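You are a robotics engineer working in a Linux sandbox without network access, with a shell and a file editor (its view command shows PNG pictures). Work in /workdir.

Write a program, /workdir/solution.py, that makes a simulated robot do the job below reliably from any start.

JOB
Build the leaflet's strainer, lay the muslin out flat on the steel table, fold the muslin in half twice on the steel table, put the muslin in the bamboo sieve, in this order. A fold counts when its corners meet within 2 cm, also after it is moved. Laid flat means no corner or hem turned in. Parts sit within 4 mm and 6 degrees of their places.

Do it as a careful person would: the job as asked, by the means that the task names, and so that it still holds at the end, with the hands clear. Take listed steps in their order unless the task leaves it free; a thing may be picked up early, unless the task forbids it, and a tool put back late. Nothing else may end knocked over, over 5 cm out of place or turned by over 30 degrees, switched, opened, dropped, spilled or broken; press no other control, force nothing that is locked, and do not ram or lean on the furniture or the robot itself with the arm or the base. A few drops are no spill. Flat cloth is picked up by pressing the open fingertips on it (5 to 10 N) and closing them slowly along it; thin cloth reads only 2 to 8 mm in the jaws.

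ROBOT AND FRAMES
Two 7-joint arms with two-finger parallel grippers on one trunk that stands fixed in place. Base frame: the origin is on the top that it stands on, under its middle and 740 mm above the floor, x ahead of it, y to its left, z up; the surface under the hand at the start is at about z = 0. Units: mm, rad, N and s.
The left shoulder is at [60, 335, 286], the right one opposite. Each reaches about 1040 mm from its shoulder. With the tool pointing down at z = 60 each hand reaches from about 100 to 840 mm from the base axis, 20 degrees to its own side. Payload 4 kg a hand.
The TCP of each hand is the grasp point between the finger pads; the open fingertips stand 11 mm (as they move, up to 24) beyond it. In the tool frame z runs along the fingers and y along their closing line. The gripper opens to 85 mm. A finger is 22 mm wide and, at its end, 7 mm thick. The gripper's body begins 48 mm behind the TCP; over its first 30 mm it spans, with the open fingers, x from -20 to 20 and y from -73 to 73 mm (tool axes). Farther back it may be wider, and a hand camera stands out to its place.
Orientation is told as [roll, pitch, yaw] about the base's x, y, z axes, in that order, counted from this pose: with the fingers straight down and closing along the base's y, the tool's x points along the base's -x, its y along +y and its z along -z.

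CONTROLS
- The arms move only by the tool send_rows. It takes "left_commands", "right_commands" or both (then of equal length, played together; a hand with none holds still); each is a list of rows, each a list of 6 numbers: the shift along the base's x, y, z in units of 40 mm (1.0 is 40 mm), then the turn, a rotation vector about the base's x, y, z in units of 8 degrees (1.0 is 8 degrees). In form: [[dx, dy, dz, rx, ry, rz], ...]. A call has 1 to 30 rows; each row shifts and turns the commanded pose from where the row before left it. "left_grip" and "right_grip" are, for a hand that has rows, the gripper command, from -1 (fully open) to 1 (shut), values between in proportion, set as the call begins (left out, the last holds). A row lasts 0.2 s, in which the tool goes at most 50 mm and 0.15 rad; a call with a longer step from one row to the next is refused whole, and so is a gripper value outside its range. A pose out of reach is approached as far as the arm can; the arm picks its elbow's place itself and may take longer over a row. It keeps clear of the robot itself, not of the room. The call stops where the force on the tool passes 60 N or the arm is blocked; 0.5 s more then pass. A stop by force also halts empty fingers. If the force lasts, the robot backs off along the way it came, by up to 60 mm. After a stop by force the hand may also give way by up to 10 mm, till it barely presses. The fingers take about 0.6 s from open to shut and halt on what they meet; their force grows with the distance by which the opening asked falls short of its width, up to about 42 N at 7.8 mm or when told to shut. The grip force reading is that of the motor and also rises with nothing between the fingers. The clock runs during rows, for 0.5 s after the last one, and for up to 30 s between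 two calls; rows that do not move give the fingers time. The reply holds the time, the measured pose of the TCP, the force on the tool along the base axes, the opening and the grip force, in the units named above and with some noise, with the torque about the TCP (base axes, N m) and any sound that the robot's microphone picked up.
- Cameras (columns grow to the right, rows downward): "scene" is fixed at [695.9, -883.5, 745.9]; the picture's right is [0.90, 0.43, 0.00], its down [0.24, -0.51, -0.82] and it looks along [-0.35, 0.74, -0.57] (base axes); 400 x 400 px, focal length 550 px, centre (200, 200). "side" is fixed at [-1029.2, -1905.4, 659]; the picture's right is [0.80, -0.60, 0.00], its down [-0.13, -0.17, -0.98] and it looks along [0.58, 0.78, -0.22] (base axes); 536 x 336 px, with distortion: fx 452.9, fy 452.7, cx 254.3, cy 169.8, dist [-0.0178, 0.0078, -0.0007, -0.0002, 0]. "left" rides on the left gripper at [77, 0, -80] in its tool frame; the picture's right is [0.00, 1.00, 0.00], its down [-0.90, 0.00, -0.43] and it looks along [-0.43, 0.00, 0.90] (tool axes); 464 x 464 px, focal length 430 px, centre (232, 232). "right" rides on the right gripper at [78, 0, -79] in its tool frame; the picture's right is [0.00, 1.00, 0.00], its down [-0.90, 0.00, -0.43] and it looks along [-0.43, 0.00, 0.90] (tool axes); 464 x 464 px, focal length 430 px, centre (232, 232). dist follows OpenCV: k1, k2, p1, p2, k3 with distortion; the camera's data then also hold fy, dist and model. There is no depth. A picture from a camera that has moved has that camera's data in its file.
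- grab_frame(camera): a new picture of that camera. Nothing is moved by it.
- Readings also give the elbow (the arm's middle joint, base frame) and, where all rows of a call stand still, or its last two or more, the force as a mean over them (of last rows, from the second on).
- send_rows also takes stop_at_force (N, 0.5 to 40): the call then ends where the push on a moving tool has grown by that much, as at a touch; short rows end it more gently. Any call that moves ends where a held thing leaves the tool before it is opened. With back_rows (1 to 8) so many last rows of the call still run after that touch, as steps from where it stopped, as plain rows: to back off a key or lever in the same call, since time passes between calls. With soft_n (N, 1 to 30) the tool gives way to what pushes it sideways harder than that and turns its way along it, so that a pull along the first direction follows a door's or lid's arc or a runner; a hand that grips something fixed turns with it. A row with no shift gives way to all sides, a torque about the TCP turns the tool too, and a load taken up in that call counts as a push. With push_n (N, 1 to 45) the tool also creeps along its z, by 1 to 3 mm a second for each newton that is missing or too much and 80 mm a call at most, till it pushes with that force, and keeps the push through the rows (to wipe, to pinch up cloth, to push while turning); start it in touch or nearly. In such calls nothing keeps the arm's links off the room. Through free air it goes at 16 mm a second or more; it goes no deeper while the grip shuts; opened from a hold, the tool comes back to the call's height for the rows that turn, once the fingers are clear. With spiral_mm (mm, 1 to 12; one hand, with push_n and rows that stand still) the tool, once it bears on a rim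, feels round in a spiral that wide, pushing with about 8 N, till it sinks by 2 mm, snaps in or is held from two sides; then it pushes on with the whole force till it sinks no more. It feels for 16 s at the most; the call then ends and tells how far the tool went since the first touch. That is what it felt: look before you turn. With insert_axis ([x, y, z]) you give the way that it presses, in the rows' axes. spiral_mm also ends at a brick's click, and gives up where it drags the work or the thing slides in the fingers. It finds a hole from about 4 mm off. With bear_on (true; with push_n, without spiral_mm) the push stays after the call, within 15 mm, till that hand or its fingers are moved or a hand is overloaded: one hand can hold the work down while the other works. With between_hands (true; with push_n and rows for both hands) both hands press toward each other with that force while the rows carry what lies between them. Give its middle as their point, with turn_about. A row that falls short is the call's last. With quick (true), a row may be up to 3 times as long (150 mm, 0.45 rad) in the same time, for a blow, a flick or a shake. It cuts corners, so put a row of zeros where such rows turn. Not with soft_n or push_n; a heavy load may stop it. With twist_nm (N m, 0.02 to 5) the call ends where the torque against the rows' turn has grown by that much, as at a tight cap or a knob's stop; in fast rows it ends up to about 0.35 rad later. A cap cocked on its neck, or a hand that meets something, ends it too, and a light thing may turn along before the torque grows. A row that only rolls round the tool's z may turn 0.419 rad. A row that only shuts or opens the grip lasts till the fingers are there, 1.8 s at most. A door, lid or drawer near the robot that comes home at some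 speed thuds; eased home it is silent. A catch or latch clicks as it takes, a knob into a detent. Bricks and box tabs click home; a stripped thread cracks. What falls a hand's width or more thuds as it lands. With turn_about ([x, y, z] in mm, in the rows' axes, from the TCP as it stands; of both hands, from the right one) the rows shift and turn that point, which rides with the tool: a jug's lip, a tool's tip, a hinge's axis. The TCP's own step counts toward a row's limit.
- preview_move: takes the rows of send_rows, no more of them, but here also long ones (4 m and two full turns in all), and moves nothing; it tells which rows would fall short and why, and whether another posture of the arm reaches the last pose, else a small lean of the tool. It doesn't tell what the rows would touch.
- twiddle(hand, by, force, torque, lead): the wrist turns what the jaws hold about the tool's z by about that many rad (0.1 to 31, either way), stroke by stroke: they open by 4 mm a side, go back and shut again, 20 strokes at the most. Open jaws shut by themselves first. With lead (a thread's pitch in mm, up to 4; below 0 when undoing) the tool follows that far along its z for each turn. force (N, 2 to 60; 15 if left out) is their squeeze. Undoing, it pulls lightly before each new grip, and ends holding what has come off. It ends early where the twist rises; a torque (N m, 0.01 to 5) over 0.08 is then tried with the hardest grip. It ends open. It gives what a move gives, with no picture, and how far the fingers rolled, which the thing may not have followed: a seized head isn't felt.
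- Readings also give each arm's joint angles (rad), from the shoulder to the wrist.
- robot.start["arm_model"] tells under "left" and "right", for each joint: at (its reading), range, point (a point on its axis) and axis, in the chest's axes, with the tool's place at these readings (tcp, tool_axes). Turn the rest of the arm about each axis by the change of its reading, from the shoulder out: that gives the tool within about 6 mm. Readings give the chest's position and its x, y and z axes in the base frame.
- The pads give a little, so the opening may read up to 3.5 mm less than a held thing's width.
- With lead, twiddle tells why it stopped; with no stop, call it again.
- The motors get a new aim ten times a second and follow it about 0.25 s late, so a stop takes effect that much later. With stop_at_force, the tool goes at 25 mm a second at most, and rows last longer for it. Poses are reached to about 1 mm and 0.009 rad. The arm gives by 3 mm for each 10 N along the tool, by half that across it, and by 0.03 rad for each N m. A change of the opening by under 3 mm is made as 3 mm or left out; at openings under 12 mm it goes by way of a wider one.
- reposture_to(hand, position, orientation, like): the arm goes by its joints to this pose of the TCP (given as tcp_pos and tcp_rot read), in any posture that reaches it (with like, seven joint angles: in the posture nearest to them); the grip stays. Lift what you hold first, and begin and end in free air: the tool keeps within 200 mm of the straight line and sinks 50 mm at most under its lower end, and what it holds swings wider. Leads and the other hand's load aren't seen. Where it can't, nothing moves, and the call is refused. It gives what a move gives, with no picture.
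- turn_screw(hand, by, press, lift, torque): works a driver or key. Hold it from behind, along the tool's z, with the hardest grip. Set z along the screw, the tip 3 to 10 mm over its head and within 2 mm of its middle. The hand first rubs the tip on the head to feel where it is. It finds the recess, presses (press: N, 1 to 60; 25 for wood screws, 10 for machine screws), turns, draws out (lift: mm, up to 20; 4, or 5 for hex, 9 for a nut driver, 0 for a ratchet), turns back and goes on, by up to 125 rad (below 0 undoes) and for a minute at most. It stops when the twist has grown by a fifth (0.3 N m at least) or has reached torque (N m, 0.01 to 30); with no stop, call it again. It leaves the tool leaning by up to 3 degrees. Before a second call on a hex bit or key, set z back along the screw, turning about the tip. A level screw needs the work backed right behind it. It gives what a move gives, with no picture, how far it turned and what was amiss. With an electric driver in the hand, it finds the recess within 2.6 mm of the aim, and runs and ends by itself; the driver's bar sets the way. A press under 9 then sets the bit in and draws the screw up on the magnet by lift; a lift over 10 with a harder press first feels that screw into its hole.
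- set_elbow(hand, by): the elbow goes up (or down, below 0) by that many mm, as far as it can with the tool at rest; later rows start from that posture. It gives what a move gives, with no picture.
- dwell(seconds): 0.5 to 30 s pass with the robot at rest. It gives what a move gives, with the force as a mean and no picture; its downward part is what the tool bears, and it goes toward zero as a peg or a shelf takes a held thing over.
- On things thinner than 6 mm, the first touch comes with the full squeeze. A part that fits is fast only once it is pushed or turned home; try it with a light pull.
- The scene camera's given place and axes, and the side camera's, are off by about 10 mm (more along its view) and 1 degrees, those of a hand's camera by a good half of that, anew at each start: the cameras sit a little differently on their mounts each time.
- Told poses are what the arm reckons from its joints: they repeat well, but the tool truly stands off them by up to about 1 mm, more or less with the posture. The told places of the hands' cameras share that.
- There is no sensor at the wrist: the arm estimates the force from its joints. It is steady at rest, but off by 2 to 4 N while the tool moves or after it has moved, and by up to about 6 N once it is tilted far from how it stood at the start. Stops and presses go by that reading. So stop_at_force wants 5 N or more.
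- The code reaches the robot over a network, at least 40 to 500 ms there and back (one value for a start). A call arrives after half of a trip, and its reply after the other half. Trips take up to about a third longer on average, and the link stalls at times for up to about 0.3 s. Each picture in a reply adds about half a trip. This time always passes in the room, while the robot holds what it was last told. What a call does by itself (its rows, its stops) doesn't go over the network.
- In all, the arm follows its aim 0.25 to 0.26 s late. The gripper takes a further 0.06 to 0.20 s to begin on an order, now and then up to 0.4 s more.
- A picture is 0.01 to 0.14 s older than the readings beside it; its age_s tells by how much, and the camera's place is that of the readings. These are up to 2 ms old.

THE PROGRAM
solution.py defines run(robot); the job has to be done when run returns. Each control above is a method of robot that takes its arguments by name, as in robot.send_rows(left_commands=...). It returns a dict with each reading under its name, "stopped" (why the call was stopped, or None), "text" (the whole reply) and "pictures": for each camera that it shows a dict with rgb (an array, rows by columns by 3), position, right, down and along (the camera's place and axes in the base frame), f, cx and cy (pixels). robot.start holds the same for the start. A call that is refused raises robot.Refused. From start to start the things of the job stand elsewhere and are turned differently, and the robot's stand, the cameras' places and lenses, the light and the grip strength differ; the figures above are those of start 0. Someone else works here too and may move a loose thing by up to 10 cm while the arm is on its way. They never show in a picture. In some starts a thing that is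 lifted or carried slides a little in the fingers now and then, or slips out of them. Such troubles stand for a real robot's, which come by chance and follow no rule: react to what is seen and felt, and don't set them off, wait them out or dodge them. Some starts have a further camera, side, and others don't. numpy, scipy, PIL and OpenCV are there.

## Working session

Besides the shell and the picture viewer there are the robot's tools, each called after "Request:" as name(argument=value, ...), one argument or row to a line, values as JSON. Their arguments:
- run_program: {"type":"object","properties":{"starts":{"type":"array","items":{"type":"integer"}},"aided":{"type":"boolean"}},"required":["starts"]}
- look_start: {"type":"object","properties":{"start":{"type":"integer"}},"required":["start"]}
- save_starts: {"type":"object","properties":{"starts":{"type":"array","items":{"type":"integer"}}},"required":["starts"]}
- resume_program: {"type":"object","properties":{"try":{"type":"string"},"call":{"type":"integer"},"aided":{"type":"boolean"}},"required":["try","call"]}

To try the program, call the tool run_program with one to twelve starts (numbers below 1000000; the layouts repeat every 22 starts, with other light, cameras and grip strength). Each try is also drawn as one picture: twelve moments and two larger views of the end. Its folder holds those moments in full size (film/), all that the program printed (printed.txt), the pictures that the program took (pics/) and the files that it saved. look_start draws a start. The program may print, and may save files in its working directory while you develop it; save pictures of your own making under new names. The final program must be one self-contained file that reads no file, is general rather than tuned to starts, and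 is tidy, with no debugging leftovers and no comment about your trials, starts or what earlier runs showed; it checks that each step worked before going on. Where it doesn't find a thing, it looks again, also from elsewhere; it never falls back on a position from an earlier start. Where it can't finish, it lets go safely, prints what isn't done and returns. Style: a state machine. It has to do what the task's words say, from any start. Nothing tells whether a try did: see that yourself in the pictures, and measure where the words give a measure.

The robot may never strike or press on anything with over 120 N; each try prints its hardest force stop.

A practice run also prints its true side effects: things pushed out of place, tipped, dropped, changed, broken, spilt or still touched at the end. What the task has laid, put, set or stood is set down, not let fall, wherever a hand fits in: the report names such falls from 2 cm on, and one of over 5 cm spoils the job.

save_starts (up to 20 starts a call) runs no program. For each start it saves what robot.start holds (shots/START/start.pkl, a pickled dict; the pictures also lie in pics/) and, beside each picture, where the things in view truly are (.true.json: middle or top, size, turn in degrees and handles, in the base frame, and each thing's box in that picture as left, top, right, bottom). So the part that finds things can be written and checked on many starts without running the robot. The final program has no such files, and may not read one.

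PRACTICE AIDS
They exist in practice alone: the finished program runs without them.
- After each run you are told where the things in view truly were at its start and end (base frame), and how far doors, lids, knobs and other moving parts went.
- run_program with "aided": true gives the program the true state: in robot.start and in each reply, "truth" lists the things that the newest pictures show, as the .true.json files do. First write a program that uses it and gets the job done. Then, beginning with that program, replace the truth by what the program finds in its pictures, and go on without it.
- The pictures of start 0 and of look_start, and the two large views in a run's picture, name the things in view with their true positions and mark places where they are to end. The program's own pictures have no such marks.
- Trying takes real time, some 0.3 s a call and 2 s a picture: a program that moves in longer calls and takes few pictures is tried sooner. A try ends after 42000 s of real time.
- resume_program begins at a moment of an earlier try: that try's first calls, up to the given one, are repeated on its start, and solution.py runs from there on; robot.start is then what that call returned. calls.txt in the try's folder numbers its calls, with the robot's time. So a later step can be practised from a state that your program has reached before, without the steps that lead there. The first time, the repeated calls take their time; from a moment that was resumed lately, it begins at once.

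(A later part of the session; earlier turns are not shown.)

```bash
cd /workdir && wc -l src/* && cat tools/mk.sh && cat tmp/r_x.py && cat tmp/r_full.py && cat src/shim.py
```

```text
   107 src/10_geometry.py
   321 src/20_vision.py
   160 src/30_outline.py
   361 src/40_motion.py
   306 src/50_strainer.py
   279 src/60_courses.py
   473 src/65_muslin.py
   163 src/70_job.py
    48 src/shim.py
  2218 total
#!/bin/bash
cd /workdir; cat src/[1-7]*.py src/shim.py "$@" > solution.py; python3 -c "import solution"
def run(robot):
  try:
    k=int(np.sum(robot.start['pictures']['scene']['rgb'][::50,::50]))
    var=dict(snap=1); V.update(var); note('VAR',var)
    job=Job(Spy(robot)); a,f,n=job.states[State.ASSESS]
    def assess():
        s=a(); M=job.muslin
        if M.folds==2:
            A=M.arms; X=M.outline.extremes; c=M.loose_corner; b=max(X,key=(M.towards(0)+M.towards(M.loose)-M.towards(4)*.7).dot); way=unit(c-b); inw=unit(M.place-(b+c)/2)
            hold=b+22*way+25*inw; start=c-62*way+25*inw
            global holds_for
            old=holds_for; holds_for=lambda *a:[hold,hold+25*inw]
            note('STATE TANG')
            plan=M.plan_stroke(X,c+5*way+25*inw,way,67); holds_for=old
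            if plan:
                stroker,holder,(first,last)=plan
                A.travel({h:p+pose(z=60) for h,p in first.items()},0)
                A.move({h:p+pose(z=4.5) for h,p in first.items()},step=20)
                A.shift([holder],(0,0,0),rest=3,push_n=12,bear_on=True)
                A.move({stroker:[first[stroker]+pose(z=1.5),last[stroker]+pose(z=1.5)]},step=5)
                note('stroke',A.force(stroker),A.pose(stroker)-last[stroker])
                A.shift(HANDS,(0,0,60),step=20,grips=dict.fromkeys(HANDS,14))
                a()
            return State.DONE
        if M.folds==1 and s is State.UNFOLD or time.time()-_T0>(1500 if M.folds==0 else 2200): return State.DONE
        return s
    job.states[State.ASSESS]=(assess,f,70); job.run()
  except Exception as e: note(traceback.format_exc()); print('EXC',e)
def run(robot):
  try:
    k=int(np.sum(robot.start['pictures']['scene']['rgb'][::50,::50]))
    var=dict(); V.update(var); note('VAR',var)
    job=Job(Spy(robot)); a,f,n=job.states[State.ASSESS]
    def assess():
        s=a(); M=job.muslin
        if time.time()-_T0>(5500 if M.folds==0 else 6800): print('TIME LIMIT'); return State.DONE
        return s
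    job.states[State.ASSESS]=(assess,f,70); job.run()
  except Exception as e: note(traceback.format_exc()); print('EXC',e)

# ---- practice shim
import re, pickle, time, builtins, traceback, sys
np.set_printoptions(precision=1,suppress=True,linewidth=250)
_f=open('log.txt','w'); _T0=time.time()
class Spy:
    n=0; t=0; truth={}
    def __init__(s,r):
        s.r=r; s.Refused=r.Refused; s.start=r.start
        if 'left_tcp_pos' not in s.start: s.start=r.dwell(seconds=0.5)
        s.last=s.start
    def __getattr__(s,name):
        def call(**k):
            r=getattr(s.r,name)(**k); Spy.n+=1
            if r.get('truth'): Spy.truth=r['truth']
            if name=='grab_frame':
                fr=sys._getframe(1).f_locals.get('self')
                pickle.dump(dict(r,arms={a:b for a,b in s.last.items() if a!='pictures'},mounts=getattr(fr,'mounts',None),casts=getattr(fr,'casts',{})),open(f'p{Spy.n:03d}.pkl','wb'))
            elif 'left_tcp_pos' in r:
                s.last=r; Spy.t=r['t']
                extra=[l for l in r['text'].split('\n') if not l.startswith(('left_','right_','t:','chest','left joints','right joints')) and 'as much as was asked' not in l]
                if extra or name!='send_rows': note('   !',name,str(extra)[:260])
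            return r
        return call
def note(*a): builtins.print(f'[{Spy.n} t{Spy.t:.0f} r{time.time()-_T0:.0f}]',*[round(float(x),2) if isinstance(x,(float,np.floating)) else re.sub(r'(\.\d\d)\d+',r'\1',re.sub(r'np.float\d+|array|\n','',str(x))) for x in a],file=_f,flush=True)
def true(name):
    return [(t['centre'],t['yaw'],t['tilt']) if name!='muslin' else (np.array(t['own_corners'],int).tolist(),t['top_z'],t['lies_open'],sorted(round(float(length(np.subtract(a,b)))) for a,b in itertools.combinations(t['own_corners'],2))) for t in Spy.truth if name in t['name'] and 'centre' in t]
def rel(name,poses,way,corners):
    T=[t['own_corners'] for t in Spy.truth if t['name']=='muslin']
    if not T: return
    C=np.array(T[0]); out=[]
    for h,p in poses.items():
        f=fingertips(p); o=across(way)*np.sign((f-corners.mean(axis=0))@across(way))
        out+=[f"{h[0]}{i}({(q[:2]-f)@way:.0f},{(q[:2]-f)@o:.0f},{q[2]:.0f})" for i,q in enumerate(C) if length(q[:2]-f)<110]
    note('rel',name,*out)
def snap(arms,name,poses):
    if Spy.truth and V.get('snap'):
        for cam in ['scene']+list(poses):
            arms.robot.grab_frame(camera=cam); T=[t for t in Spy.truth if t['name']=='muslin']
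            if T: break
        if T and len(poses)==2:
            F=edge_pose(fingertips(poses['left']),fingertips(poses['right'])); F[2]=tip_of(poses['left'])[2]*(name in 'uh')
            if abs(wrap(F[YAW]-270))>90: F[YAW]+=180
            note('snap',name,np.round(to_local(F,T[0]['own_corners'])).astype(int).tolist(),[arms.opening(h) for h in HANDS])
def keep(job):
    arms,S,room=job.arms,job.strainer,job.room; note('BUILT')
    pickle.dump(dict(mounts=arms.mounts,casts=arms.casts,leaflet=S.leaflet.pose,pan=S.pan.pose,sieve=S.parts[SIEVE][0].pose,table=(room.wall,room.right_edge,room.left_edge)),open('state.pk','wb'))
V=dict(flip=0,edge=0.5,press=0)
```

```bash
cd /workdir && cat src/70_job.py
```

```text
# ---------------------------------------------------------------- the state machine

State = Enum("State", "SURVEY INSPECT ADD_BATTEN ADD_SIEVE ASSESS LAY_OUT SMOOTH SHIFT TURN FOLD UNFOLD PRESS "
                      "CHECK_CORNERS STOW VERIFY RETRIEVE DONE")


class Job:
    """Each state's action gives the next state. A setback leads to the state's fallback, which looks again."""

    def __init__(self, robot):
        self.robot, self.room = robot, Room()
        self.arms = Arms(robot, self.room)
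        self.strainer = Strainer(self.arms, self.room)
        self.muslin = None
        self.built = self.laid_flat = False
        self.after_inspection = State.ASSESS
        # For each state: its action, its fallback, and how often it may be entered.
        self.states = {
            State.SURVEY: (self.survey, State.SURVEY, 3),
            State.INSPECT: (self.inspect, State.INSPECT, 36),
            State.ADD_BATTEN: (self.add_batten, State.INSPECT, 16),
            State.ADD_SIEVE: (self.add_sieve, State.INSPECT, 8),
            State.ASSESS: (self.assess, State.VERIFY, 150),
            State.LAY_OUT: (self.lay_out, State.ASSESS, 30),
            State.SMOOTH: (self.smooth, State.ASSESS, 30),
            State.SHIFT: (self.shift, State.ASSESS, 10),
            State.TURN: (self.turn, State.ASSESS, 10),
            State.FOLD: (self.fold, State.ASSESS, 40),
            State.UNFOLD: (self.unfold, State.ASSESS, 10),
            State.PRESS: (self.press, State.ASSESS, 25),
            State.CHECK_CORNERS: (self.check_corners, State.SHIFT, 25),
            State.STOW: (self.stow, State.VERIFY, 10),
            State.VERIFY: (self.verify, State.VERIFY, 20),
            State.RETRIEVE: (self.retrieve, State.VERIFY, 6)}

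    def run(self):
        state, entries = State.SURVEY, Counter()
        while state is not State.DONE:
            action, fallback, limit = self.states[state]
            entries[state] += 1
            if entries[state] > limit:
                break
            note('STATE', state.name)
            try:
                state = action()
            except OutOfReach as setback:
                note('SETBACK', setback)
                print(f"{state.name}: {setback}")
                state = State.SHIFT
            except (Setback, self.robot.Refused) as setback:
                note('SETBACK', setback)
                print(f"{state.name}: {setback}")
                state = fallback
                with suppress(Setback, self.robot.Refused):
                    self.arms.settle()
        with suppress(Setback, self.robot.Refused):
            self.arms.settle()
        print("Done." if state is State.DONE else "Not done: " + ", ".join(self.steps_left()) + ".")

    def steps_left(self):
        steps = {"building the strainer": self.built, "laying the muslin out flat": self.laid_flat,
                 "folding the muslin twice": self.laid_flat and self.muslin.folds == 2, "putting the muslin in the sieve": False}
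        return [step for step, done in steps.items() if not done]

    @property
    def sieve(self):
        return self.strainer.parts[SIEVE][0]

    def survey(self):
        self.strainer.survey()
        return State.INSPECT

    def inspect(self):
        strainer = self.strainer
        strainer.inspect_pan()
        note('pan', strainer.pan.pose, [(p.pose, round(p.match, 2)) for k in SEATS for p in strainer.parts[k]], true('pan'), true('sieve'))
        self.built = not strainer.free_seats(SIEVE)
        if not self.built:
            self.after_inspection = State.VERIFY if self.muslin else State.ASSESS
            return State.ADD_BATTEN if strainer.free_seats(BATTEN) and not strainer.parts[SIEVE] else State.ADD_SIEVE
        self.muslin, strainer.tolerance = self.muslin or Muslin(self.arms, self.room), 4.0
        keep(self)
        return self.after_inspection

    def add_batten(self):
        self.strainer.add(BATTEN)
        return State.INSPECT

    def add_sieve(self):
        self.strainer.add(SIEVE)
        return State.INSPECT

    def assess(self):
        """Looks at the muslin and chooses what it needs. After a fold that has gone wrong it is laid out anew."""
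        muslin = self.muslin
        muslin.look()
        if muslin.outline.points[:, 1].max() > self.room.left_edge - 10:
            return State.SHIFT
        if muslin.folds and muslin.cover < 1.35:
            if not muslin.is_folded_evenly():
                return State.UNFOLD
            if muslin.folds == 2:
                return State.CHECK_CORNERS if muslin.presses > muslin.short_bites else State.PRESS
            return State.TURN if abs(wrap(muslin.facing - 180)) > 20 else State.FOLD
        muslin.folds = 0
        if muslin.is_in_shape() and muslin.is_neat():
            self.laid_flat = True
            return State.FOLD
        return State.SMOOTH if muslin.is_in_shape() and muslin.yields_to_smoothing() else State.LAY_OUT

    def lay_out(self):
        self.muslin.lay_out()
        return State.ASSESS

    def smooth(self):
        self.muslin.smooth()
        return State.ASSESS

    def shift(self):
        self.muslin.shift()
        return State.ASSESS

    def turn(self):
        self.muslin.turn()
        return State.ASSESS

    def fold(self):
        self.muslin.fold()
        return State.ASSESS

    def unfold(self):
        self.muslin.unfold()
        return State.ASSESS

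    def press(self):
        self.muslin.press()
        return State.ASSESS

    def check_corners(self):
        if self.muslin.corner_gap() > 20.5:
            return State.UNFOLD
        self.after_inspection = State.STOW
        return State.INSPECT

    def stow(self):
        self.muslin.stow(self.sieve)
        return State.VERIFY

    def verify(self):
        if not self.muslin.look_into(self.sieve):
            return State.ASSESS
        self.after_inspection = State.DONE
        return State.INSPECT if self.muslin.lies_folded_in(self.sieve) else State.RETRIEVE

    def retrieve(self):
        self.muslin.retrieve(self.sieve)
        return State.VERIFY


def run(robot):
    Job(robot).run()
```

```bash
cd /workdir && sed -n 1,330p src/65_muslin.py
```

```text
# ---------------------------------------------------------------- the muslin

# The least cover, the deepest dent and the greatest shortfall of flat cloth that has been smoothed so many times.
# Corners that only curl up look a little blunt, and creases draw it in, however often it is stroked.
NEATNESS = ((0.915, 12.5, 16), (0.915, 14, 21), (0.905, 16, 26), (0.895, 16, 26), (0.895, 16, 26), (0.885, 17, 30))


class OutOfReach(Setback):
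    """The muslin lies where the hands cannot work on it."""


class Muslin:
    """Spreads, folds and carries the muslin."""

    def __init__(self, arms, room):
        self.arms, self.room = arms, room
        self.lanes = lanes_in(room)
        self.place, self.outline = min(self.lanes)[2], None
        self.folds = 0
        self.facing = 0.0                       # the heading of the side that was last held
        self.loose = 4                          # where the folded muslin's corners lie, in eighths of a turn from there
        self.flaws = []                         # how rumpled it was before each smoothing since it was last put down
        self.tried, self.hoped = [], 0.0        # where it was last held, and the cover that should have come of it
        self.presses = self.short_bites = 0     # how often the folded corners were pressed, and one of them was missed
        self.smoothings = self.shifts = self.misses = 0

    # ---- looking

    def glance(self, place):
        """A view from each hand, looking back towards the robot, where the steel mirrors least."""
        place = np.clip(place, (230, -90), (420, 170))
        return self.arms.look_from({
            hand: self.arms.viewpoint(hand, at_height(place + [-15, 50 * SIDE[hand]], 0), 560,
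                                      [180 + 35 * SIDE[hand]], (20, 28)) for hand in HANDS})

    def look(self):
        """Finds the outline, and looks from elsewhere for as long as that shows more of it."""
        views, place, unseen = [], self.place, np.inf
        for elsewhere in ((330, -60), (330, 260), (200, 60), None):
            views += self.glance(place)
            self.outline, place = find_cloth(views, self.room), elsewhere
            if self.outline is not None:
                if not 12 <= len(self.outline.hidden) < unseen - 8:
                    break
                place, unseen = self.outline.hidden.mean(axis=0), len(self.outline.hidden)
        if self.outline is None:
            raise Setback("the muslin is not in view on the table")
        self.place = self.outline.middle
        a, b, c, d = self.outline.corners if self.cover > 0.8 else self.outline.box
        self.facing += wrap(heading(b + c - a - d) + 90 - self.facing, 180 if self.folds == 1 else 90)
        note('LOOK', len(views), round(self.outline.area / HEM ** 2, 2), self.outline.sides, self.outline.dents, self.place, true('muslin'))

    def check_edges(self, hands, places):
        """Makes sure, from close by, that the muslin's edges still run through these places."""
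        views = [self.arms.look(hand) for hand in hands]
        for place in places:
            outward = unit(place - self.place)
            found = [hem_beyond(view, place + aside * across(outward), outward, 28) for view in views for aside in (-45, 0, 45)]
            note('hems', found)
            if not any(beyond is not None and abs(beyond) < 9 for beyond in found) and not self.misses:
                self.misses += 1
                raise Setback("the muslin's edge is not where it was")

    def towards(self, eighths):
        return direction(self.facing + 45 * eighths)

    @property
    def stack(self):
        return STACKS[self.folds]

    @property
    def cover(self):
        """The area that it covers, as a share of what it should."""
        return self.outline.area / np.prod(self.stack.size)

    @property
    def flaw(self):
        return np.maximum([*self.outline.dents - 8, *shortfall(self.outline) - 10], 0).sum()

    def is_in_shape(self):
        """Whether it lacks no more than smoothing."""
        if self.cover < 0.8 or self.outline.area < 0.88 * self.outline.size.prod():
            return False
        return (self.outline.sides < np.tile(self.stack.size, 2) + 18 + 30 * bool(self.folds)).all()

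    @property
    def excess(self):
        """By how much each side is too long. Corners that do not meet add half their distance to the sides between them."""
        ends = self.outline.extremes
        return length(np.roll(ends, -1, axis=0) - ends) - np.tile(self.stack.size, 2)

    @property
    def fanning(self):
        """How far one corner is drawn out, as it is by layers that fan out there."""
        pairs = self.excess + np.roll(self.excess, 1)
        return (pairs - np.roll(pairs, 2) / 2).max()

    def is_folded_evenly(self):
        excess = self.excess
        note('EXCESS', excess)
        if self.folds == 1:
            return self.is_in_shape() and excess[1::2].max() < 7.5 and excess.max() < 14
        return (self.is_in_shape() and excess.max() < 12.5 and self.fanning < 14
                and self.outline.dents.max() < 19 and self.short_bites < 2)

    def corner_gap(self):
        """How far apart the folded muslin's corners are. In a low view across it, those that stand up seem to lie farther out."""
        corner = self.loose_corner
        outward = unit(corner - self.place)
        self.arms.park("right")
        view = self.arms.look_at("left", at_height(corner - 20 * outward, 0), 360, heading(outward) + np.array([0, 25]), [58])
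        eye = view.camera()[0]
        edges = sharp_edges(view, Grid(tuple(corner - 60), (corner[0] + 60, min(corner[1] + 60, self.room.left_edge - 8)), 1.0))
        real = ((self.outline.points - eye[:2]) @ outward).max()
        seeming = np.max((edges - eye[:2]) @ outward - 3.5, initial=real)
        note('RISE', eye[2] * (1 - real / seeming), len(edges), np.hypot(eye[2] * (1 - real / seeming), 6 + 0.7 * self.fanning))
        return np.hypot(eye[2] * (1 - real / seeming), 6 + 0.7 * self.fanning)

    @property
    def loose_corner(self):
        return max(self.outline.extremes, key=self.towards(self.loose).dot)

    def is_neat(self):
        """Whether no corner or hem is turned in."""
        cover, dent, short = NEATNESS[min(self.smoothings, len(NEATNESS) - 1)]
        return self.cover > cover and self.outline.dents.max() <= dent and shortfall(self.outline).max() <= short

    def yields_to_smoothing(self):
        return len(self.flaws) < 2 or len(self.flaws) < 5 and self.flaw < self.flaws[-1] - 6

    def look_into(self, sieve):
        """Tells whether there is cloth in the sieve, and keeps its outline."""
        self.arms.park("left")
        self.outline = find_cloth_in(sieve, self.arms.look_at("right", sieve.pose[:3], 370, [270], [0]))
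        note('END', self.outline and (self.cover, self.excess), true('muslin'))
        return self.outline is not None

    def lies_folded_in(self, sieve):
        reach = np.abs(to_local(sieve.pose, at_height(self.outline.points, sieve.pose[2]))).max()
        return self.folds == 2 and reach < 106 and 0.75 < self.cover < 1.15 and self.excess.max() < 15

    # ---- handling

    def follow(self, course, step=30, **options):
        touched = self.arms.move({hand: [poses[hand] for poses in course] for hand in course[0]}, step=step, **options)
        if not touched:
            self.arms.check_arrival(course[-1], 18)
        return touched

    def carry(self, course, first, last, step):
        """Follows part of a course. If a hand has lost the cloth, takes it back to where the course began."""
        arms = self.arms
        try:
            self.follow(course[first:last], step)
            if min(map(arms.opening, course[0])) < 0.4:
                raise Slipped("the muslin is not between the fingers")
        except Setback:
            reached = np.argmin([sum(length(p - arms.pose(hand)) for hand, p in poses.items()) for poses in course[:last]])
            back = course[reached:0:-1] + [raised(course[0], 5)]
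            self.follow(back, step, despite_slips=True)
            self.let_go(course[0])
            self.misses += 1
            raise

    def hover(self, poses, opening):
        self.arms.travel(raised(poses, 85), opening)

    def pinch(self, poses, gathered=None):
        """Presses the open fingertips on the cloth, gathers it between the hands if asked to, and closes them along it."""
        arms = self.arms
        arms.move({hand: placed(p, pose(z=self.stack.skim + 3.5)) for hand, p in poses.items()}, step=20, rest=2)
        note('off', [fingertips(arms.pose(h)) - fingertips(p) for h, p in poses.items()])
        arms.shift(poses, (0, 0, 0), rest=7, push_n=9)
        note('off', [fingertips(arms.pose(h)) - fingertips(p) for h, p in poses.items()])
        if gathered and length(span_of(gathered) - span_of(poses)) > 8:
            arms.move({hand: arms.pose(hand) + gathered[hand] - poses[hand] for hand in HANDS}, step=8, push_n=9)
        arms.grip(poses, 0, push_n=9)
        note('pinched', [arms.opening(h) for h in poses], [fingertips(arms.pose(h)) - fingertips(p) for h, p in poses.items()])

    def clamp(self, course):
        """Takes the corners that jut over the table's edge between the level fingers, in the first pose of a course."""
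        arms, ((hand, p),) = self.arms, course[0].items()
        beside = placed(p, pose(z=45))
        arms.travel({hand: beside + pose(z=130)}, 74)
        arms.move({hand: beside - pose(z=6)}, step=25, rest=2)
        snap(arms, 'b', course[0])
        arms.move({hand: p - pose(z=6)}, step=8, stop_at_force=9)
        arms.shift([hand], (0, 0, 6), rest=0)
        arms.grip([hand], 0, rest=1)
        note('pinched', [arms.opening(hand)], arms.force(hand))
        snap(arms, 'c', course[0])
        if arms.opening(hand) < FOUR_LAYERS:
            arms.grip([hand], 30, rest=1)
            arms.move({hand: [beside, beside + pose(z=200)]}, step=25)
            self.short_bites += 1
            raise Setback("the fingers have not taken all four corners")

    def let_go(self, poses, by=(0, 0, 20), opening=PINCH_OPENING):
        """Opens the fingers, draws them out of the cloth by this shift, and lifts them."""
        self.arms.grip(poses, opening)
        self.arms.shift(poses, by, step=8, rest=0)
        self.arms.shift(poses, (0, 0, 70), step=25, rest=0)
        self.flaws = []

    def slide(self, options, opening=WIDE_OPEN):
        """Slides the muslin under spread fingertips through the easiest of these paths, each given after its cost."""
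        best, plan = 4.0, None
        for extra, path in options:
            cost, course = plan_line(self.room, [[p] for p in path], IN_A_SLIDE, best - extra, ONE_HANDED)
            if course:
                best, plan = cost + extra, course
        note('SLIDE', best, plan)
        if plan is None:
            raise OutOfReach("the muslin cannot be slid that way")
        (hand,) = plan[0]
        self.arms.drag(hand, [poses[hand] + pose(z=2.5 * self.folds - 10.5) for poses in plan], opening)
        change = plan[-1][hand] - plan[0][hand]
        self.place, self.facing = self.place + change[:2], self.facing + change[YAW]

    def shift(self):
        """Draws it to a lane that suits the way it lies, or else a little way aside; a single layer by its leading edge."""
        yaw, rim = heading(self.outline.box[1] - self.outline.box[0]), self.outline.points
        home = min(lane for lane in self.lanes if abs(wrap(lane[1] - yaw, 90)) <= 8 or not self.is_in_shape())[2] - self.place
        ways = [home] * (not self.misses) + [home + 45 * direction(270 + 135 * (self.shifts + k)) for k in range(8)]
        way = max(ways, key=lambda way: min(25, length(way), self.room.distances(at_height(rim + way, 5)).min(),
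                                            self.room.left_edge - (rim + way)[:, 1].max() - 15))
        self.shifts, self.misses = self.shifts + 1, self.misses + 1
        lead = rim[(unit(rim - self.place) @ way).argmax()] - 35 * unit(way)
        starts = [(share, pose(*lead + share * (self.place - lead), 0, heading(way) + 90)) for share in (0, 0.5, 1)]
        self.slide(((abs(share - bool(self.folds)) + abs(turn) / 90, [start + pose(yaw=turn), start + pose(*way, 0, turn)])
                    for share, start in starts for turn in (0, 45, -45, 90)), WIDE_OPEN if self.is_in_shape() else 24)

    def slide_along(self, path):
        self.slide((turn / 300, [p + pose(yaw=turn) for p in path]) for turn in (0, 90))

    def turn(self):
        """Slides it round till its crease faces the robot."""
        self.slide_along(slide_to_hands(self.room, self.outline, self.towards(6)))

    # ---- smoothing

    def plan_stroke(self, corners, end, outward, run):
        best, plan, start = 2.0, None, end - run * outward
        run *= (self.room.distances(at_height(between(start, end, 30), 10)) > 28).cumprod().mean()
        for rank, place in enumerate(holds_for(corners, start, outward)):
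            for turn, (stroker, holder), yaw in itertools.product((90, 270, 0, 180), (HANDS, HANDS[::-1]),
                                                                  (heading(start - place), 180, 120, 240)):
                hold, first = unwound(holder, pose(*place, 0, yaw)), unwound(stroker, pose(*start, 0, heading(outward) + turn))
                extra = 0.15 * rank + 0.4 * (turn % 180 == 0)
                if extra < best:
                    stations = [{holder: hold, stroker: first + pose(*ahead * outward)} for ahead in (0, run)]
                    cost, course = plan_course(self.room, stations, best - extra, IN_A_STROKE)
                    if course:
                        best, plan = cost + extra - 0.05, (stroker, holder, course)
        return plan

    def stroke(self, corners, end, outward, run):
        """Holds the cloth down with one hand and brushes outward just over it with the other. Tells whether they could reach."""
        arms, plan = self.arms, self.plan_stroke(corners, end, outward, run)
        if plan is None:
            note('UNREACHED', end, outward)
            return False
        stroker, holder, (first, last) = plan
        arms.travel({hand: p + pose(z=60) for hand, p in first.items()}, 0)
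        arms.move({hand: p + pose(z=self.stack.skim) for hand, p in first.items()}, step=20)
        arms.shift([holder], (0, 0, 0), rest=3, push_n=12, bear_on=True)
        arms.move({stroker: last[stroker] + pose(z=self.stack.skim)}, step=5, stop_at_force=9)
        note('stroke', arms.readings['stopped'], stroker, first[stroker], arms.pose(stroker) - last[stroker], arms.force(stroker), arms.force(holder))
        arms.shift(HANDS, (0, 0, 60), step=20, grips=dict.fromkeys(HANDS, 14))
        return True

    def smooth(self):
        """Strokes out what is turned in, by turns along the hems and along the diagonals."""
        note('PASS', len(self.flaws))
        self.flaws.append(self.flaw)
        reached = [self.stroke(self.outline.corners, *stroke) for stroke in strokes_for(self.outline, len(self.flaws) % 2 == 0)]
        if reached and not any(reached):
            self.flaws.pop()
            raise OutOfReach("a corner of the muslin is out of reach")
        self.smoothings += 1

    def press(self):
        """Strokes the folded muslin's corners down."""
        corner = self.loose_corner
        outward = unit(corner - self.place)
        if not self.stroke(self.outline.corners, corner + 12 * outward, outward, 78):
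            raise OutOfReach("the muslin's corners are out of reach")
        self.presses += 1

    # ---- laying out

    def grasps(self):
        """Ways to take hold of what may be the ends of a hem, the likeliest first."""
        outline = self.outline

        def cost(pair):
            tried = sum(length(tip.place - place) < 60 for tip in pair for place in self.tried)
            return hem_cost(outline, *pair) + tried * (0.3 + 0.3 * self.misses + 1.2 * (self.cover < self.hoped))

        if self.is_in_shape():
            order = sorted(range(4), key=lambda k: -outline.corners[[k - 1, k]].sum(axis=0) @ self.towards(0))
            return [grasp_hem(np.linspace(*outline.corners[[k - 1, k]], 150)) for k in order]
        pairs = sorted((pair for pair in itertools.permutations(outline.tips, 2) if length(pair[0].place - pair[1].place) > 130), key=cost)
        note('PAIR', [round(cost(pair), 2) for pair in pairs[:3]])
        return [grasp_hem(outline.stretch(a, b)) if self.cover > V['edge'] and max(a.angle, b.angle) < 125 and min(a.angle, b.angle) > 60
                else grasp_tips(a, b, 16 + 5 * (self.misses % 3)) for a, b in pairs[:10]]

    def plan_laying(self, grasp, flipped):
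        """The easiest way to lift the muslin and lay it in a lane, with the same or the other face up.

        Gives the course up, the course down, and the lane's middle and heading.
        """
        ends = [place.copy() for place in grasp.places[::1 if flipped else -1]]
        start, splay, way = edge_pose(*ends), 180 - grasp.splay if flipped else grasp.splay, (ends[0] - ends[1])[:2]
        span = min(length(way), HEM - 58)
        gathered = [end - pose(*side * unit(way) * (length(way) - span) / 2) for end, side in zip(ends, (1, -1))]
        lifting = [ends, gathered, [end + pose(z=60) for end in gathered]]
        holds = [hold for hold in TWO_HANDED if plan_line(self.room, lifting[:1], grasp.leeway, 2, [hold])[1]]
        for end, side in zip(itertools.chain(*lifting), itertools.cycle((1, -1))):
            end[YAW] = start[YAW] + side * splay + wrap(end[YAW] - start[YAW] - side * splay)
        best, plan = max(0, min(self.lanes)[0]) + 3, None
        for extra, angle, middle, path in sorted((cost + abs(wrap(lane[0] - start[YAW])) / 300, *lane) for cost, *lane in self.lanes):
            if extra + 0.25 > best:
                break
            *over, lane = trailing(start, middle, angle, path[:1])
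            lines = lifting + [line(p, span, splay) for p in (*over, lane)]
            down = trailing(lane, middle, angle, path)[1:]
            cost, course = plan_line(self.room, lines + [line(p, grasp.span, splay) for p in down], grasp.leeway, min(2, best - extra), holds)
```

```bash
cd /workdir && sed -n 330,480p src/65_muslin.py
```

```text
            cost, course = plan_line(self.room, lines + [line(p, grasp.span, splay) for p in down], grasp.leeway, min(2, best - extra), holds)
            if course:
                best, plan = cost + extra, (course[:-len(path)], course[-len(path):], middle, angle)
        return plan

    def lay_out(self):
        """Lifts the muslin by what may be a hem, draws that taut and lays it out.

        One that is in shape already is flipped, so that corners tucked under it come to lie on top.
        """
        arms, in_shape = self.arms, self.is_in_shape()
        for grasp in self.grasps():
            plan = self.plan_laying(grasp, in_shape or self.cover < 0.5 or V['flip'])
            if plan:
                break
        else:
            raise OutOfReach("no hem of the muslin is within reach")
        up, down, middle, angle = plan
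        note('GRASP', grasp.splay, in_shape, 'quick' * (len(down) < 5), angle, middle)
        self.tried, self.hoped = [fingertips(p) for p in up[0].values()], 0.0
        self.hover(up[0], STACKS[0].opening)
        self.pinch(up[0], up[1])
        self.carry(up[1:], 1, 2, 30)
        self.follow(up[3:], 40, despite_slips=True)
        if grasp.span > length(span_of(up[-1])) + 8:
            taut = self.follow(down[:1], 3, stop_at_force=7, despite_slips=True)
            down = [widened(poses, length(span_of({hand: arms.pose(hand) for hand in HANDS})) - 6 * taut) for poses in down]
            if taut:
                down = plan_course(self.room, [{hand: tip_of(p) for hand, p in poses.items()} for poses in down])[1]
        note('stretch', grasp.span, length(span_of(down[0])), [arms.opening(h) for h in HANDS])
        down = [widened(poses, length(span_of(poses)) - 2) for poses in down[1:]]
        self.follow(down, despite_slips=True)
        self.tried, self.hoped = [fingertips(p) for p in down[-1].values()], self.cover + 0.1
        self.place, self.facing, self.misses = middle, angle, 0
        self.let_go(down[-1], (*14 * direction(angle), 30), 24)

    # ---- folding and stowing

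    def plan_fold(self):
        """The easiest way to lift the muslin by a line across its middle and lay it in a lane, doubled.

        Gives the course, that line's ends, and the lane's middle and heading.
        """
        options = [(abs(wrap(270 - edge_pose(*ends)[YAW])) / 400 + abs(x - 400) / 500, ends, np.array([x, self.room.left_edge - 125]), 270)
                   for ends in creases_of(self.outline, self.folds) for x in range(310, 431, 30)]
        retry, best, plan = (0, 3, -3, 1.5, -1.5)[self.misses % 5], 4.0, None
        for extra, ends, middle, angle in sorted(options, key=lambda option: option[0]):
            if extra + 0.2 > best:
                break
            start, half = placed(edge_pose(*ends), pose(retry)), length(ends[0] - ends[1]) / 2
            lines = [[placed(p, pose(ahead, side * (half - inset - (p is not start)), roll=-side * lean))
                      for side, (ahead, inset, lean) in zip((1, -1), self.stack.pinches)]
                     for p in (start, start + pose(z=40), *trailing(start, middle, angle, DRAPING))]
            cost, course = plan_line(self.room, lines, IN_A_FOLD, min(2.5, best - extra))
            if course:
                best, plan = cost + extra, (course, ends, middle, angle)
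        note('FOLD', self.folds, best, plan and ([p[3:] for p in plan[0][0].values()], [p[3:] for p in plan[0][-1].values()], plan[1:]))
        return plan

    def fold(self):
        """Lifts the muslin by its middle, so that its halves come to hang edge on edge, and trails them onto the table.

        Fingers that stay far apart are propped on a ridge and do not hold the inner layer: they spread it out again.
        """
        plan = self.plan_fold()
        if plan is None:
            raise OutOfReach("the muslin's middle is out of reach")
        course, ends, middle, angle = plan
        self.hover(course[0], self.stack.opening)
        self.check_edges(HANDS, ends)
        self.pinch(course[0])
        if max(map(self.arms.opening, HANDS)) > PROPPED and self.misses < 2 + 3 * self.folds:
            self.arms.grip(HANDS, self.stack.opening, push_n=9)
            self.arms.shift(HANDS, (0, 0, 70), step=25)
            self.misses += 1
            note('PROPPED')
            return
        snap(self.arms, 'p', course[0])
        self.carry(course, 1, 3, 20)
        snap(self.arms, 'u', course[2])
        self.carry(course, 3, -3, 30)
        snap(self.arms, 'h', course[-4])
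        self.follow(course[-3:], 17, despite_slips=True)
        snap(self.arms, 'l', course[-1])
        self.loose = 4 - self.folds * int(np.sign((ends[0] - ends[1]) @ self.towards(4)))
        self.place, self.facing, self.folds = middle, angle, self.folds + 1
        self.misses = self.presses = self.short_bites = 0
        self.let_go(course[-1], (*20 * direction(angle), 24), 20)
        snap(self.arms, 'r', course[-1])

    def trail_from(self, room, starts, opening):
        """Lifts the muslin with one hand, in the easiest of these poses, and trails it onto the table."""
        best, plan = np.inf, None
        for (extra, angle, middle, _), start in itertools.product(sorted(self.lanes), starts):
            if extra < best:
                path = [start, start + pose(z=60)] + trailing(start, middle, angle, UNFURLING)
                cost, course = plan_line(room, [[p] for p in path], AT_A_TIP, min(2, best - extra), ONE_HANDED)
                if course:
                    best, plan = cost + extra - 0.1, (course, middle, angle)
        note('UNFOLD', best, plan and (plan[0][0], plan[1:]))
        if plan is None:
            raise OutOfReach("the muslin cannot be lifted from where it lies")
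        course, self.place, angle = plan
        self.arms.travel({"right": ASIDE} if "left" in course[0] else {"left": PARKED["left"]})
        self.hover(course[0], opening)
        self.pinch(course[0])
        self.carry(course, 1, 2, 30)
        self.folds, self.smoothings, self.tried, self.hoped = 0, 1, [], 0.0
        self.follow(course[2:], 40, despite_slips=True)
        self.let_go(course[-1], (*14 * direction(angle), 30), 24)

    def unfold(self):
        """Lifts the top layer alone by its corner till the folds fall open."""
        outward = unit(self.towards(self.loose) + self.towards(2) * (self.folds == 1))
        start = pose(*max(self.outline.extremes, key=outward.dot) - 48 * outward, 0, heading(outward))
        self.trail_from(self.room, [start, start + pose(yaw=180)], 30)

    def retrieve(self, sieve):
        """Takes the muslin out of the sieve again."""
        places = to_base(sieve.pose, at_height(Grid((-55, -55), (56, 56), 10).points.reshape(-1, 2), 4))
        place = max(places, key=lambda place: cv2.pointPolygonTest(self.outline.points, place[:2].tolist(), True))
        self.folds = 0
        self.trail_from(self.room.without(BATTEN, SIEVE), [pose(*place, yaw) for yaw in (0, 90)], 45)

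    def stow(self, sieve):
        """Takes all four corners of the folded muslin at the table's edge, and trails it into the sieve."""
        corner = self.loose_corner
        path = slide_to_edge(self.room, self.outline, corner)
        course = plan_stowing(self.room, to_base(path[-1], to_local(path[0], at_height(corner, 0))), sieve.pose)
        note('STOW', course and [c['left'][3:] for c in course[:1] + course[-5:]])
        if course is None:
            raise OutOfReach("the folded muslin is out of reach")
        self.slide_along(path)
        slid = find_cloth(self.glance(self.place), self.room)
        note('slid', slid and slid.middle - path[-1][:2])
        if slid is None or length(slid.middle + [0, OVERHANG / 5] - path[-1][:2]) > 16:
            raise Setback("the muslin has not come to the table's edge")
        self.arms.travel({"right": ASIDE})
        self.clamp(course)
        self.carry(course, 1, 3, 20)
        self.carry(course, 3, -4, 30)
        snap(self.arms, 'o', course[0])
        self.follow(course[-4:], 15, despite_slips=True)
        self.let_go(course[0], 40 * axes_of(course[-1]["left"])[:, 2], 16)
```

```bash
cd /workdir && cat src/60_courses.py
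```

```text
# ---------------------------------------------------------------- courses for the muslin

HEM = 315   # the muslin's side

# The fingertips' way down with hanging cloth: how far beyond the middle of its place, how high, and how far pointing back.
TRAILING = ((-234, 330, 0), (-69, 150, 0), (92, 34, 20), (136, 8, 20))
LAYING = ((-230, 330, 45), (-230, 250, 45), (-150, 185, 38), (-69, 120, 30), (92, 34, 20), (136, 8, 20))
UNFURLING = ((-110, 420, 45), (-110, 350, 45), (0, 190, 35), (175, 34, 20), (215, 8, 20))
DRAPING = ((-170, 175, 45), (-170, 85, 45), (-65, 40, 35), (70, 8, 28))

# The folded muslin's corners are slid over the table's edge and taken there by their faces, with a level hand.
OVERHANG, BITE = 42, 38
FOUR_LAYERS = 2.5   # the least that they read between the fingers
# The fingertips' way up from there, and their way down along a diagonal of the sieve, going backwards.
LIFTING = ((0, -11, -90), (4, 25, -65), (25, 90, -35), (70, 170, -15), (100, 250, 0))
STOWING = ((104, 245, -20), (99, 185, -20), (34, 140, -25), (-31, 75, -30), (-58, 34, -33))


@dataclass(frozen=True)
class Stack:
    """How to handle the muslin with so many layers."""
    size: tuple
    opening: float   # of the fingers before a pinch
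    skim: float      # the height at which a fingertip passes just over it
    pinches: tuple   # at each end of a crease: how far ahead of it, how far inside the edge, and how far leaning out


STACKS = (Stack((HEM, HEM), 35, 2.5, ((1.2, 20, 0), (1.8, 20, 0))),
          Stack((HEM, 154), 50, 4.5, ((-2, 25, 9), (1, 17, 21))),
          Stack((154, 154), 30, 4.5, ()))
PROPPED = 5.8   # the opening from which shut fingers stand on a ridge of cloth


def span_of(poses):
    """From the right hand's fingertips to the left hand's."""
    return fingertips(poses["left"]) - fingertips(poses["right"])


def widened(poses, span):
    """The two hands' poses, with their fingertips so far apart."""
    way = span_of(poses)
    return {hand: p + pose(*SIDE[hand] * unit(way) * (span - length(way)) / 2) for hand, p in poses.items()}


def raised(poses, z):
    return {hand: p + pose(z=z) for hand, p in poses.items()}


@dataclass(frozen=True)
class Leeway:
    """How freely the hands may lean from their ideal poses."""
    give: tuple = (45, 45, 35)         # the yaw, pitch and roll that cost as much as a pose at the limit
    first: tuple = (YAW, PITCH, ROLL)  # the angles that may change at the first pose
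    then: tuple = None                 # the give after that, if the hands should keep to their first lean


AT_A_TIP = Leeway(first=(YAW, PITCH))
AT_AN_EDGE = Leeway((22, 40, 35), (PITCH,))
IN_A_FOLD = Leeway((22, 40, 35), (PITCH,), (8, 12, 22))
IN_A_STROKE = Leeway((45, 25, 35))
IN_A_SLIDE = Leeway((1, 40, 1), (PITCH,), (1, 1, 1))
HELD_FLAT = Leeway((8, 8, 30), ())


def plan_course(room, stations, limit=np.inf, leeway=Leeway()):
    """Leans the hands to suit, at each of these poses of their fingertips. Gives the cost and the hands' poses."""
    def leaning(station, leans):
        return {hand: holding(tip + lean) for (hand, tip), lean in zip(station.items(), leans)}

    hands = list(stations[0])
    leans = usual = np.zeros((len(hands), 6))
    give, worst, course = leeway.give, 0.0, []
    for station in stations:
        suited = [station] + stations[-1:] * bool(leeway.then and not course)

        def cost(leans, before=leans):
            return (max(awkwardness(room, leaning(each, leans)) for each in suited)
                    + ((np.vstack([leans - usual, leans - before])[:, 3:] / give) ** 2).sum() / 3)

        changes = [way * change.reshape(-1, 6) for j, change in enumerate(np.eye(leans.size)) for way in (6, -6)
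                   if j % 6 in ((YAW, PITCH, ROLL) if course else leeway.first)]
        least, improving = cost(leans), True
        while improving and least > 0.02:
            improving = False
            for change in changes:
                if (value := cost(leans + change)) < least - 0.003:
                    least, leans, improving = value, leans + change, True
        if len(suited) > 1:
            usual, give = leans, leeway.then
        course.append(leaning(station, leans))
        on_the_way = zip(*(between(course[-2:][0][hand], course[-1][hand], 4) for hand in hands))
        worst = max(worst, least, *(awkwardness(room, dict(zip(hands, pair))) for pair in on_the_way))
        if worst > limit:
            return np.inf, None
    return worst, course


# Which hand takes the left end of a line of cloth, and how each is turned to it.
TWO_HANDED = list(itertools.product((HANDS, HANDS[::-1]), itertools.product((90, 270), repeat=2)))
ONE_HANDED = [([hand], [yaw]) for hand in HANDS for yaw in (90, 270)]


def line(middle, span, splay=0.0):
    """The poses of the left and the right end of a line that lies across this pose, each so far turned outward."""
    return [placed(middle, pose(0, side * span / 2, 0, side * splay)) for side in (1, -1)]


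def plan_line(room, lines, leeway, limit=4.0, holds=TWO_HANDED):
    """The easiest way to hold a line of cloth by its ends and take it through these places: the cost and the course.

    Each place is given as the poses of the line's left and right end.
    """
    best = np.inf, None
    for hold in holds:
        stations = [{} for _ in lines]
        for ends, hand, yaw in zip(zip(*lines), *hold):
            tips = [placed(end, pose(yaw=yaw)) for end in ends]
            for station, tip in zip(stations, tips):
                station[hand] = tip + unwound(hand, tips[0]) - tips[0]
        cost, course = plan_course(room, stations, min(limit, best[0]), leeway)
        if course:
            best = cost, course
    return best


def edge_pose(left, right):
    """The pose midway between two points that has them to its left and its right."""
    return pose(*(left + right)[:2] / 2, 0, heading(left - right) - 90)


@dataclass
class Grasp:
    """Two places for pinching the muslin, in anticlockwise order, each as a pose that points out of the cloth."""
    places: list
    splay: float   # how far they are turned away from each other once the hem between them is straight
    span: float    # how far apart they are then

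    @property
    def leeway(self):
        return AT_A_TIP if self.splay else AT_AN_EDGE


def grasp_tips(a, b, inset):
    return Grasp([pose(*tip.place - inset * tip.outward, 0, heading(tip.outward)) for tip in (a, b)], 45, HEM - 28)


def grasp_hem(points):
    """Pinches square on a hem that runs through these points, near its ends."""
    inset, depth, lean, places = 28, 8.5, 2, []
    for run, side in ((points, -1), (points[::-1], 1)):
        near, place, far = (run[(length(run - run[0]) > inset + more).argmax()] for more in (-10, 0, 25))
        outward = side * across(unit(far - near))
        places.append(pose(*place - depth * outward, 0, heading(outward), lean))
    return Grasp(places, 0, HEM - 2 * inset)


def creases_of(outline, folds):
    """The ends of the lines that halve the cloth. Where it lies skewed, they are turned to share out the miss."""
    corners = outline.corners if folds else outline.extremes
    halves = (corners + np.roll(corners, -1, axis=0)) / 2
    for k in range(0, 4, 1 + folds):
        way = unit(halves[k - 1] - halves[k - 3])
        skew = (halves[k] - halves[k - 2]) @ way
        yield halves[[k, k - 2]] - np.outer((1, -1), 0.15 * skew * way)


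def slide_to(room, outline, outward, places, cost=lambda place: 0):
    """The way of the cloth's middle to where it has room to turn this side to the left, and on to the best of these places."""
    start, turn = pose(*outline.middle, 0, heading(outward)), wrap(90 - heading(outward))
    rim = to_local(start, at_height(outline.points, 5))
    goal = min((pose(*place, 0, start[YAW] + turn) for place in places),
               key=lambda p: cost(p[:2]) + max(0, 1 - room.distances(to_base(p, rim)).min() / 45))
    swept = np.vstack([to_base(pose(yaw=start[YAW] + share * turn), rim[::6]) for share in np.linspace(0, 1, 13)])
    swept = cv2.convexHull(np.float32(swept[:, :2]))[:, 0]
    swept = np.vstack(between(swept, np.roll(swept, 1, axis=0), 5))
    hubs = Grid((200, 0), (480, room.left_edge), 10).points.reshape(-1, 2)
    free = room.distances(at_height(hubs[:, None] + swept, 5).reshape(-1, 3)).reshape(len(hubs), -1).min(axis=1)
    free = np.minimum(free, room.left_edge + 30 - hubs[:, 1] - swept[:, 1].max())
    hub = hubs[(np.minimum(free, 35) - (length(hubs - goal[:2]) + length(hubs - start[:2])) / 20).argmax()]
    return [start, pose(*hub, 0, start[YAW]), pose(*hub, 0, goal[YAW]), goal]


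def slide_to_edge(room, outline, corner):
    """The way to where this corner juts over the table's edge."""
    y = room.left_edge + OVERHANG - length(corner - outline.middle)
    return slide_to(room, outline, corner - outline.middle, [(x, y) for x in (360, 340, 320, 300)])


def slide_to_hands(room, outline, outward):
    """The way to where the hands can come close together on the doubled cloth."""
    def cost(place):
        ends = {"left": pose(53, 0, 0, 180, -9), "right": pose(-60, 0, 0, 360, -21)}
        return awkwardness(room, {hand: holding(pose(*place) + end) for hand, end in ends.items()}) + length(place - [360, 200]) / 1000

    return slide_to(room, outline, outward, Grid((260, 160), (390, room.left_edge - 185), 20).points.reshape(-1, 2), cost)


def along(frame, path):
    """The poses of a path that is given by distance ahead, height and tilt."""
    return [placed(frame, pose(ahead, 0, z)) + pose(pitch=tilt) for ahead, z, tilt in path]


def plan_stowing(room, corner, sieve):
    """The course for lifting the muslin by this corner and laying it along a diagonal of the sieve."""
    up = along(pose(corner[0], corner[1] - BITE, 0, -90), LIFTING)
    down = along(pose(*sieve[:2], sieve[2] + 4, wrap(sieve[YAW], 90) - 45), STOWING)
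    path = [*up, *between(up[-1] + pose(z=80), down[0], 4), *down[1:]]
    return plan_line(room.without(PAN, BATTEN, SIEVE), [[p] for p in path], HELD_FLAT, holds=ONE_HANDED[:2])[1]


def trailing(start, middle, angle, path):
    """The way of a line of cloth up till it hangs free, over to a lane and down into it."""
    lane = pose(*middle, 0, start[YAW] + wrap(angle - start[YAW]))
    down = along(lane, path)
    up = start + pose(z=down[0][2])
    return [up, *between(up, down[0], 1 + int(abs(lane[YAW] - start[YAW]) / 35)), *down[1:]]


def lanes_in(room):
    """For each direction of laying, the cost and the best place for the muslin's middle."""
    middles, half = Grid((220, -60), (460, 300), 10).points.reshape(-1, 2), HEM / 2
    rim = half * np.array([p for p in itertools.product(np.linspace(-1, 1, 9), repeat=2) if 1 in np.abs(p)])
    corners = half * box_corners([(-1, 1)] * 2)
    lanes = []
    for angle in range(0, 360, 15):
        def laid(points):
            return middles[:, None] + points @ axes_of(pose(yaw=angle))[:2, :2].T

        def free(points, z):
            return room.distances(at_height(laid(points), z).reshape(-1, 3)).reshape(len(middles), -1)

        needs = ((free(rim, 10), 55, 45), (free(corners, 10), 70, 45), (free(rim, 160), 110, 55),
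                 (free(rim - [90, 0], 10), 25, 65), (room.left_edge - laid(corners)[..., 1], 50, 35),
                 (length(laid(corners) - SHOULDER["left"][:2]), 230, 90))
        costs = sum((np.maximum(margin - distances.min(axis=1), 0) / scale) ** 2 for distances, margin, scale in needs)
        costs += (length(middles - [360, 0]) / 900) ** 2
        lanes.append((costs.min(), angle, middles[costs.argmin()], TRAILING))
    for x in range(270, 381, 20):
        middle = np.array([x, room.left_edge - 200])
        free = room.distances(at_height(middle + rim, 10)).min()
        if free > 12:
            lanes.append((abs(x - 301) / 1e5 - 1.5 + (max(0, 55 - free) / 45) ** 2, 270, middle, LAYING))
    return lanes


def shortfall(outline):
    """By how much each of the outline's sides is too short."""
    return np.maximum(HEM - outline.sides, 0)


def strokes_for(outline, diagonal):
    """Strokes (end, direction, length) out to each corner that is turned in or too near its neighbour."""
    corners, missing = outline.corners, shortfall(outline)
    for k, dent in enumerate(outline.dents):
        hems, strokes = unit(corners[k] - corners[[(k + 1) % 4, k - 1]]), []
        for hem, other, short in zip(hems, hems[::-1], missing[[k, k - 1]]):
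            if short > 16 or dent > 12 and not diagonal:
                strokes.append((corners[k] - max(14, dent) * other + (15 + short) * hem, hem, min(2 * (dent + short) + 55, 150)))
        if diagonal and dent > 12:
            yield corners[k] + 8 * hems.sum(axis=0), unit(hems.sum(axis=0)), np.clip(2 * dent + 50, 75, 150)
        yield from strokes


def holds_for(corners, start, outward):
    """The best places for holding the cloth with these corners down against a stroke from this start."""
    places = (start - back * outward + side * aside * across(outward)
              for aside in (0, 40, 70, 100) for back in (140, 180, 110, 85, 60, 35) for side in (1, -1)[:1 + bool(aside)]
              if np.hypot(back, aside) > 80)
    return [place for place in places if cv2.pointPolygonTest(np.float32(corners), place.tolist(), True) > 20][:5]


def hem_cost(outline, a, b):
    """Low where the outline between two tips looks like a whole hem between two corners."""
    span = length(b.place - a.place)
    bulge = (outline.stretch(a, b) - a.place) @ -across(unit(b.place - a.place))
    return (max(HEM - 10 - span, 4 * (span - HEM - 5), 0) / 100 + bulge.max() / 30 - bulge.min() / 100
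            + sum(max(tip.angle - 92, (tip.angle - 92) / 6) for tip in (a, b)) / 40)
```

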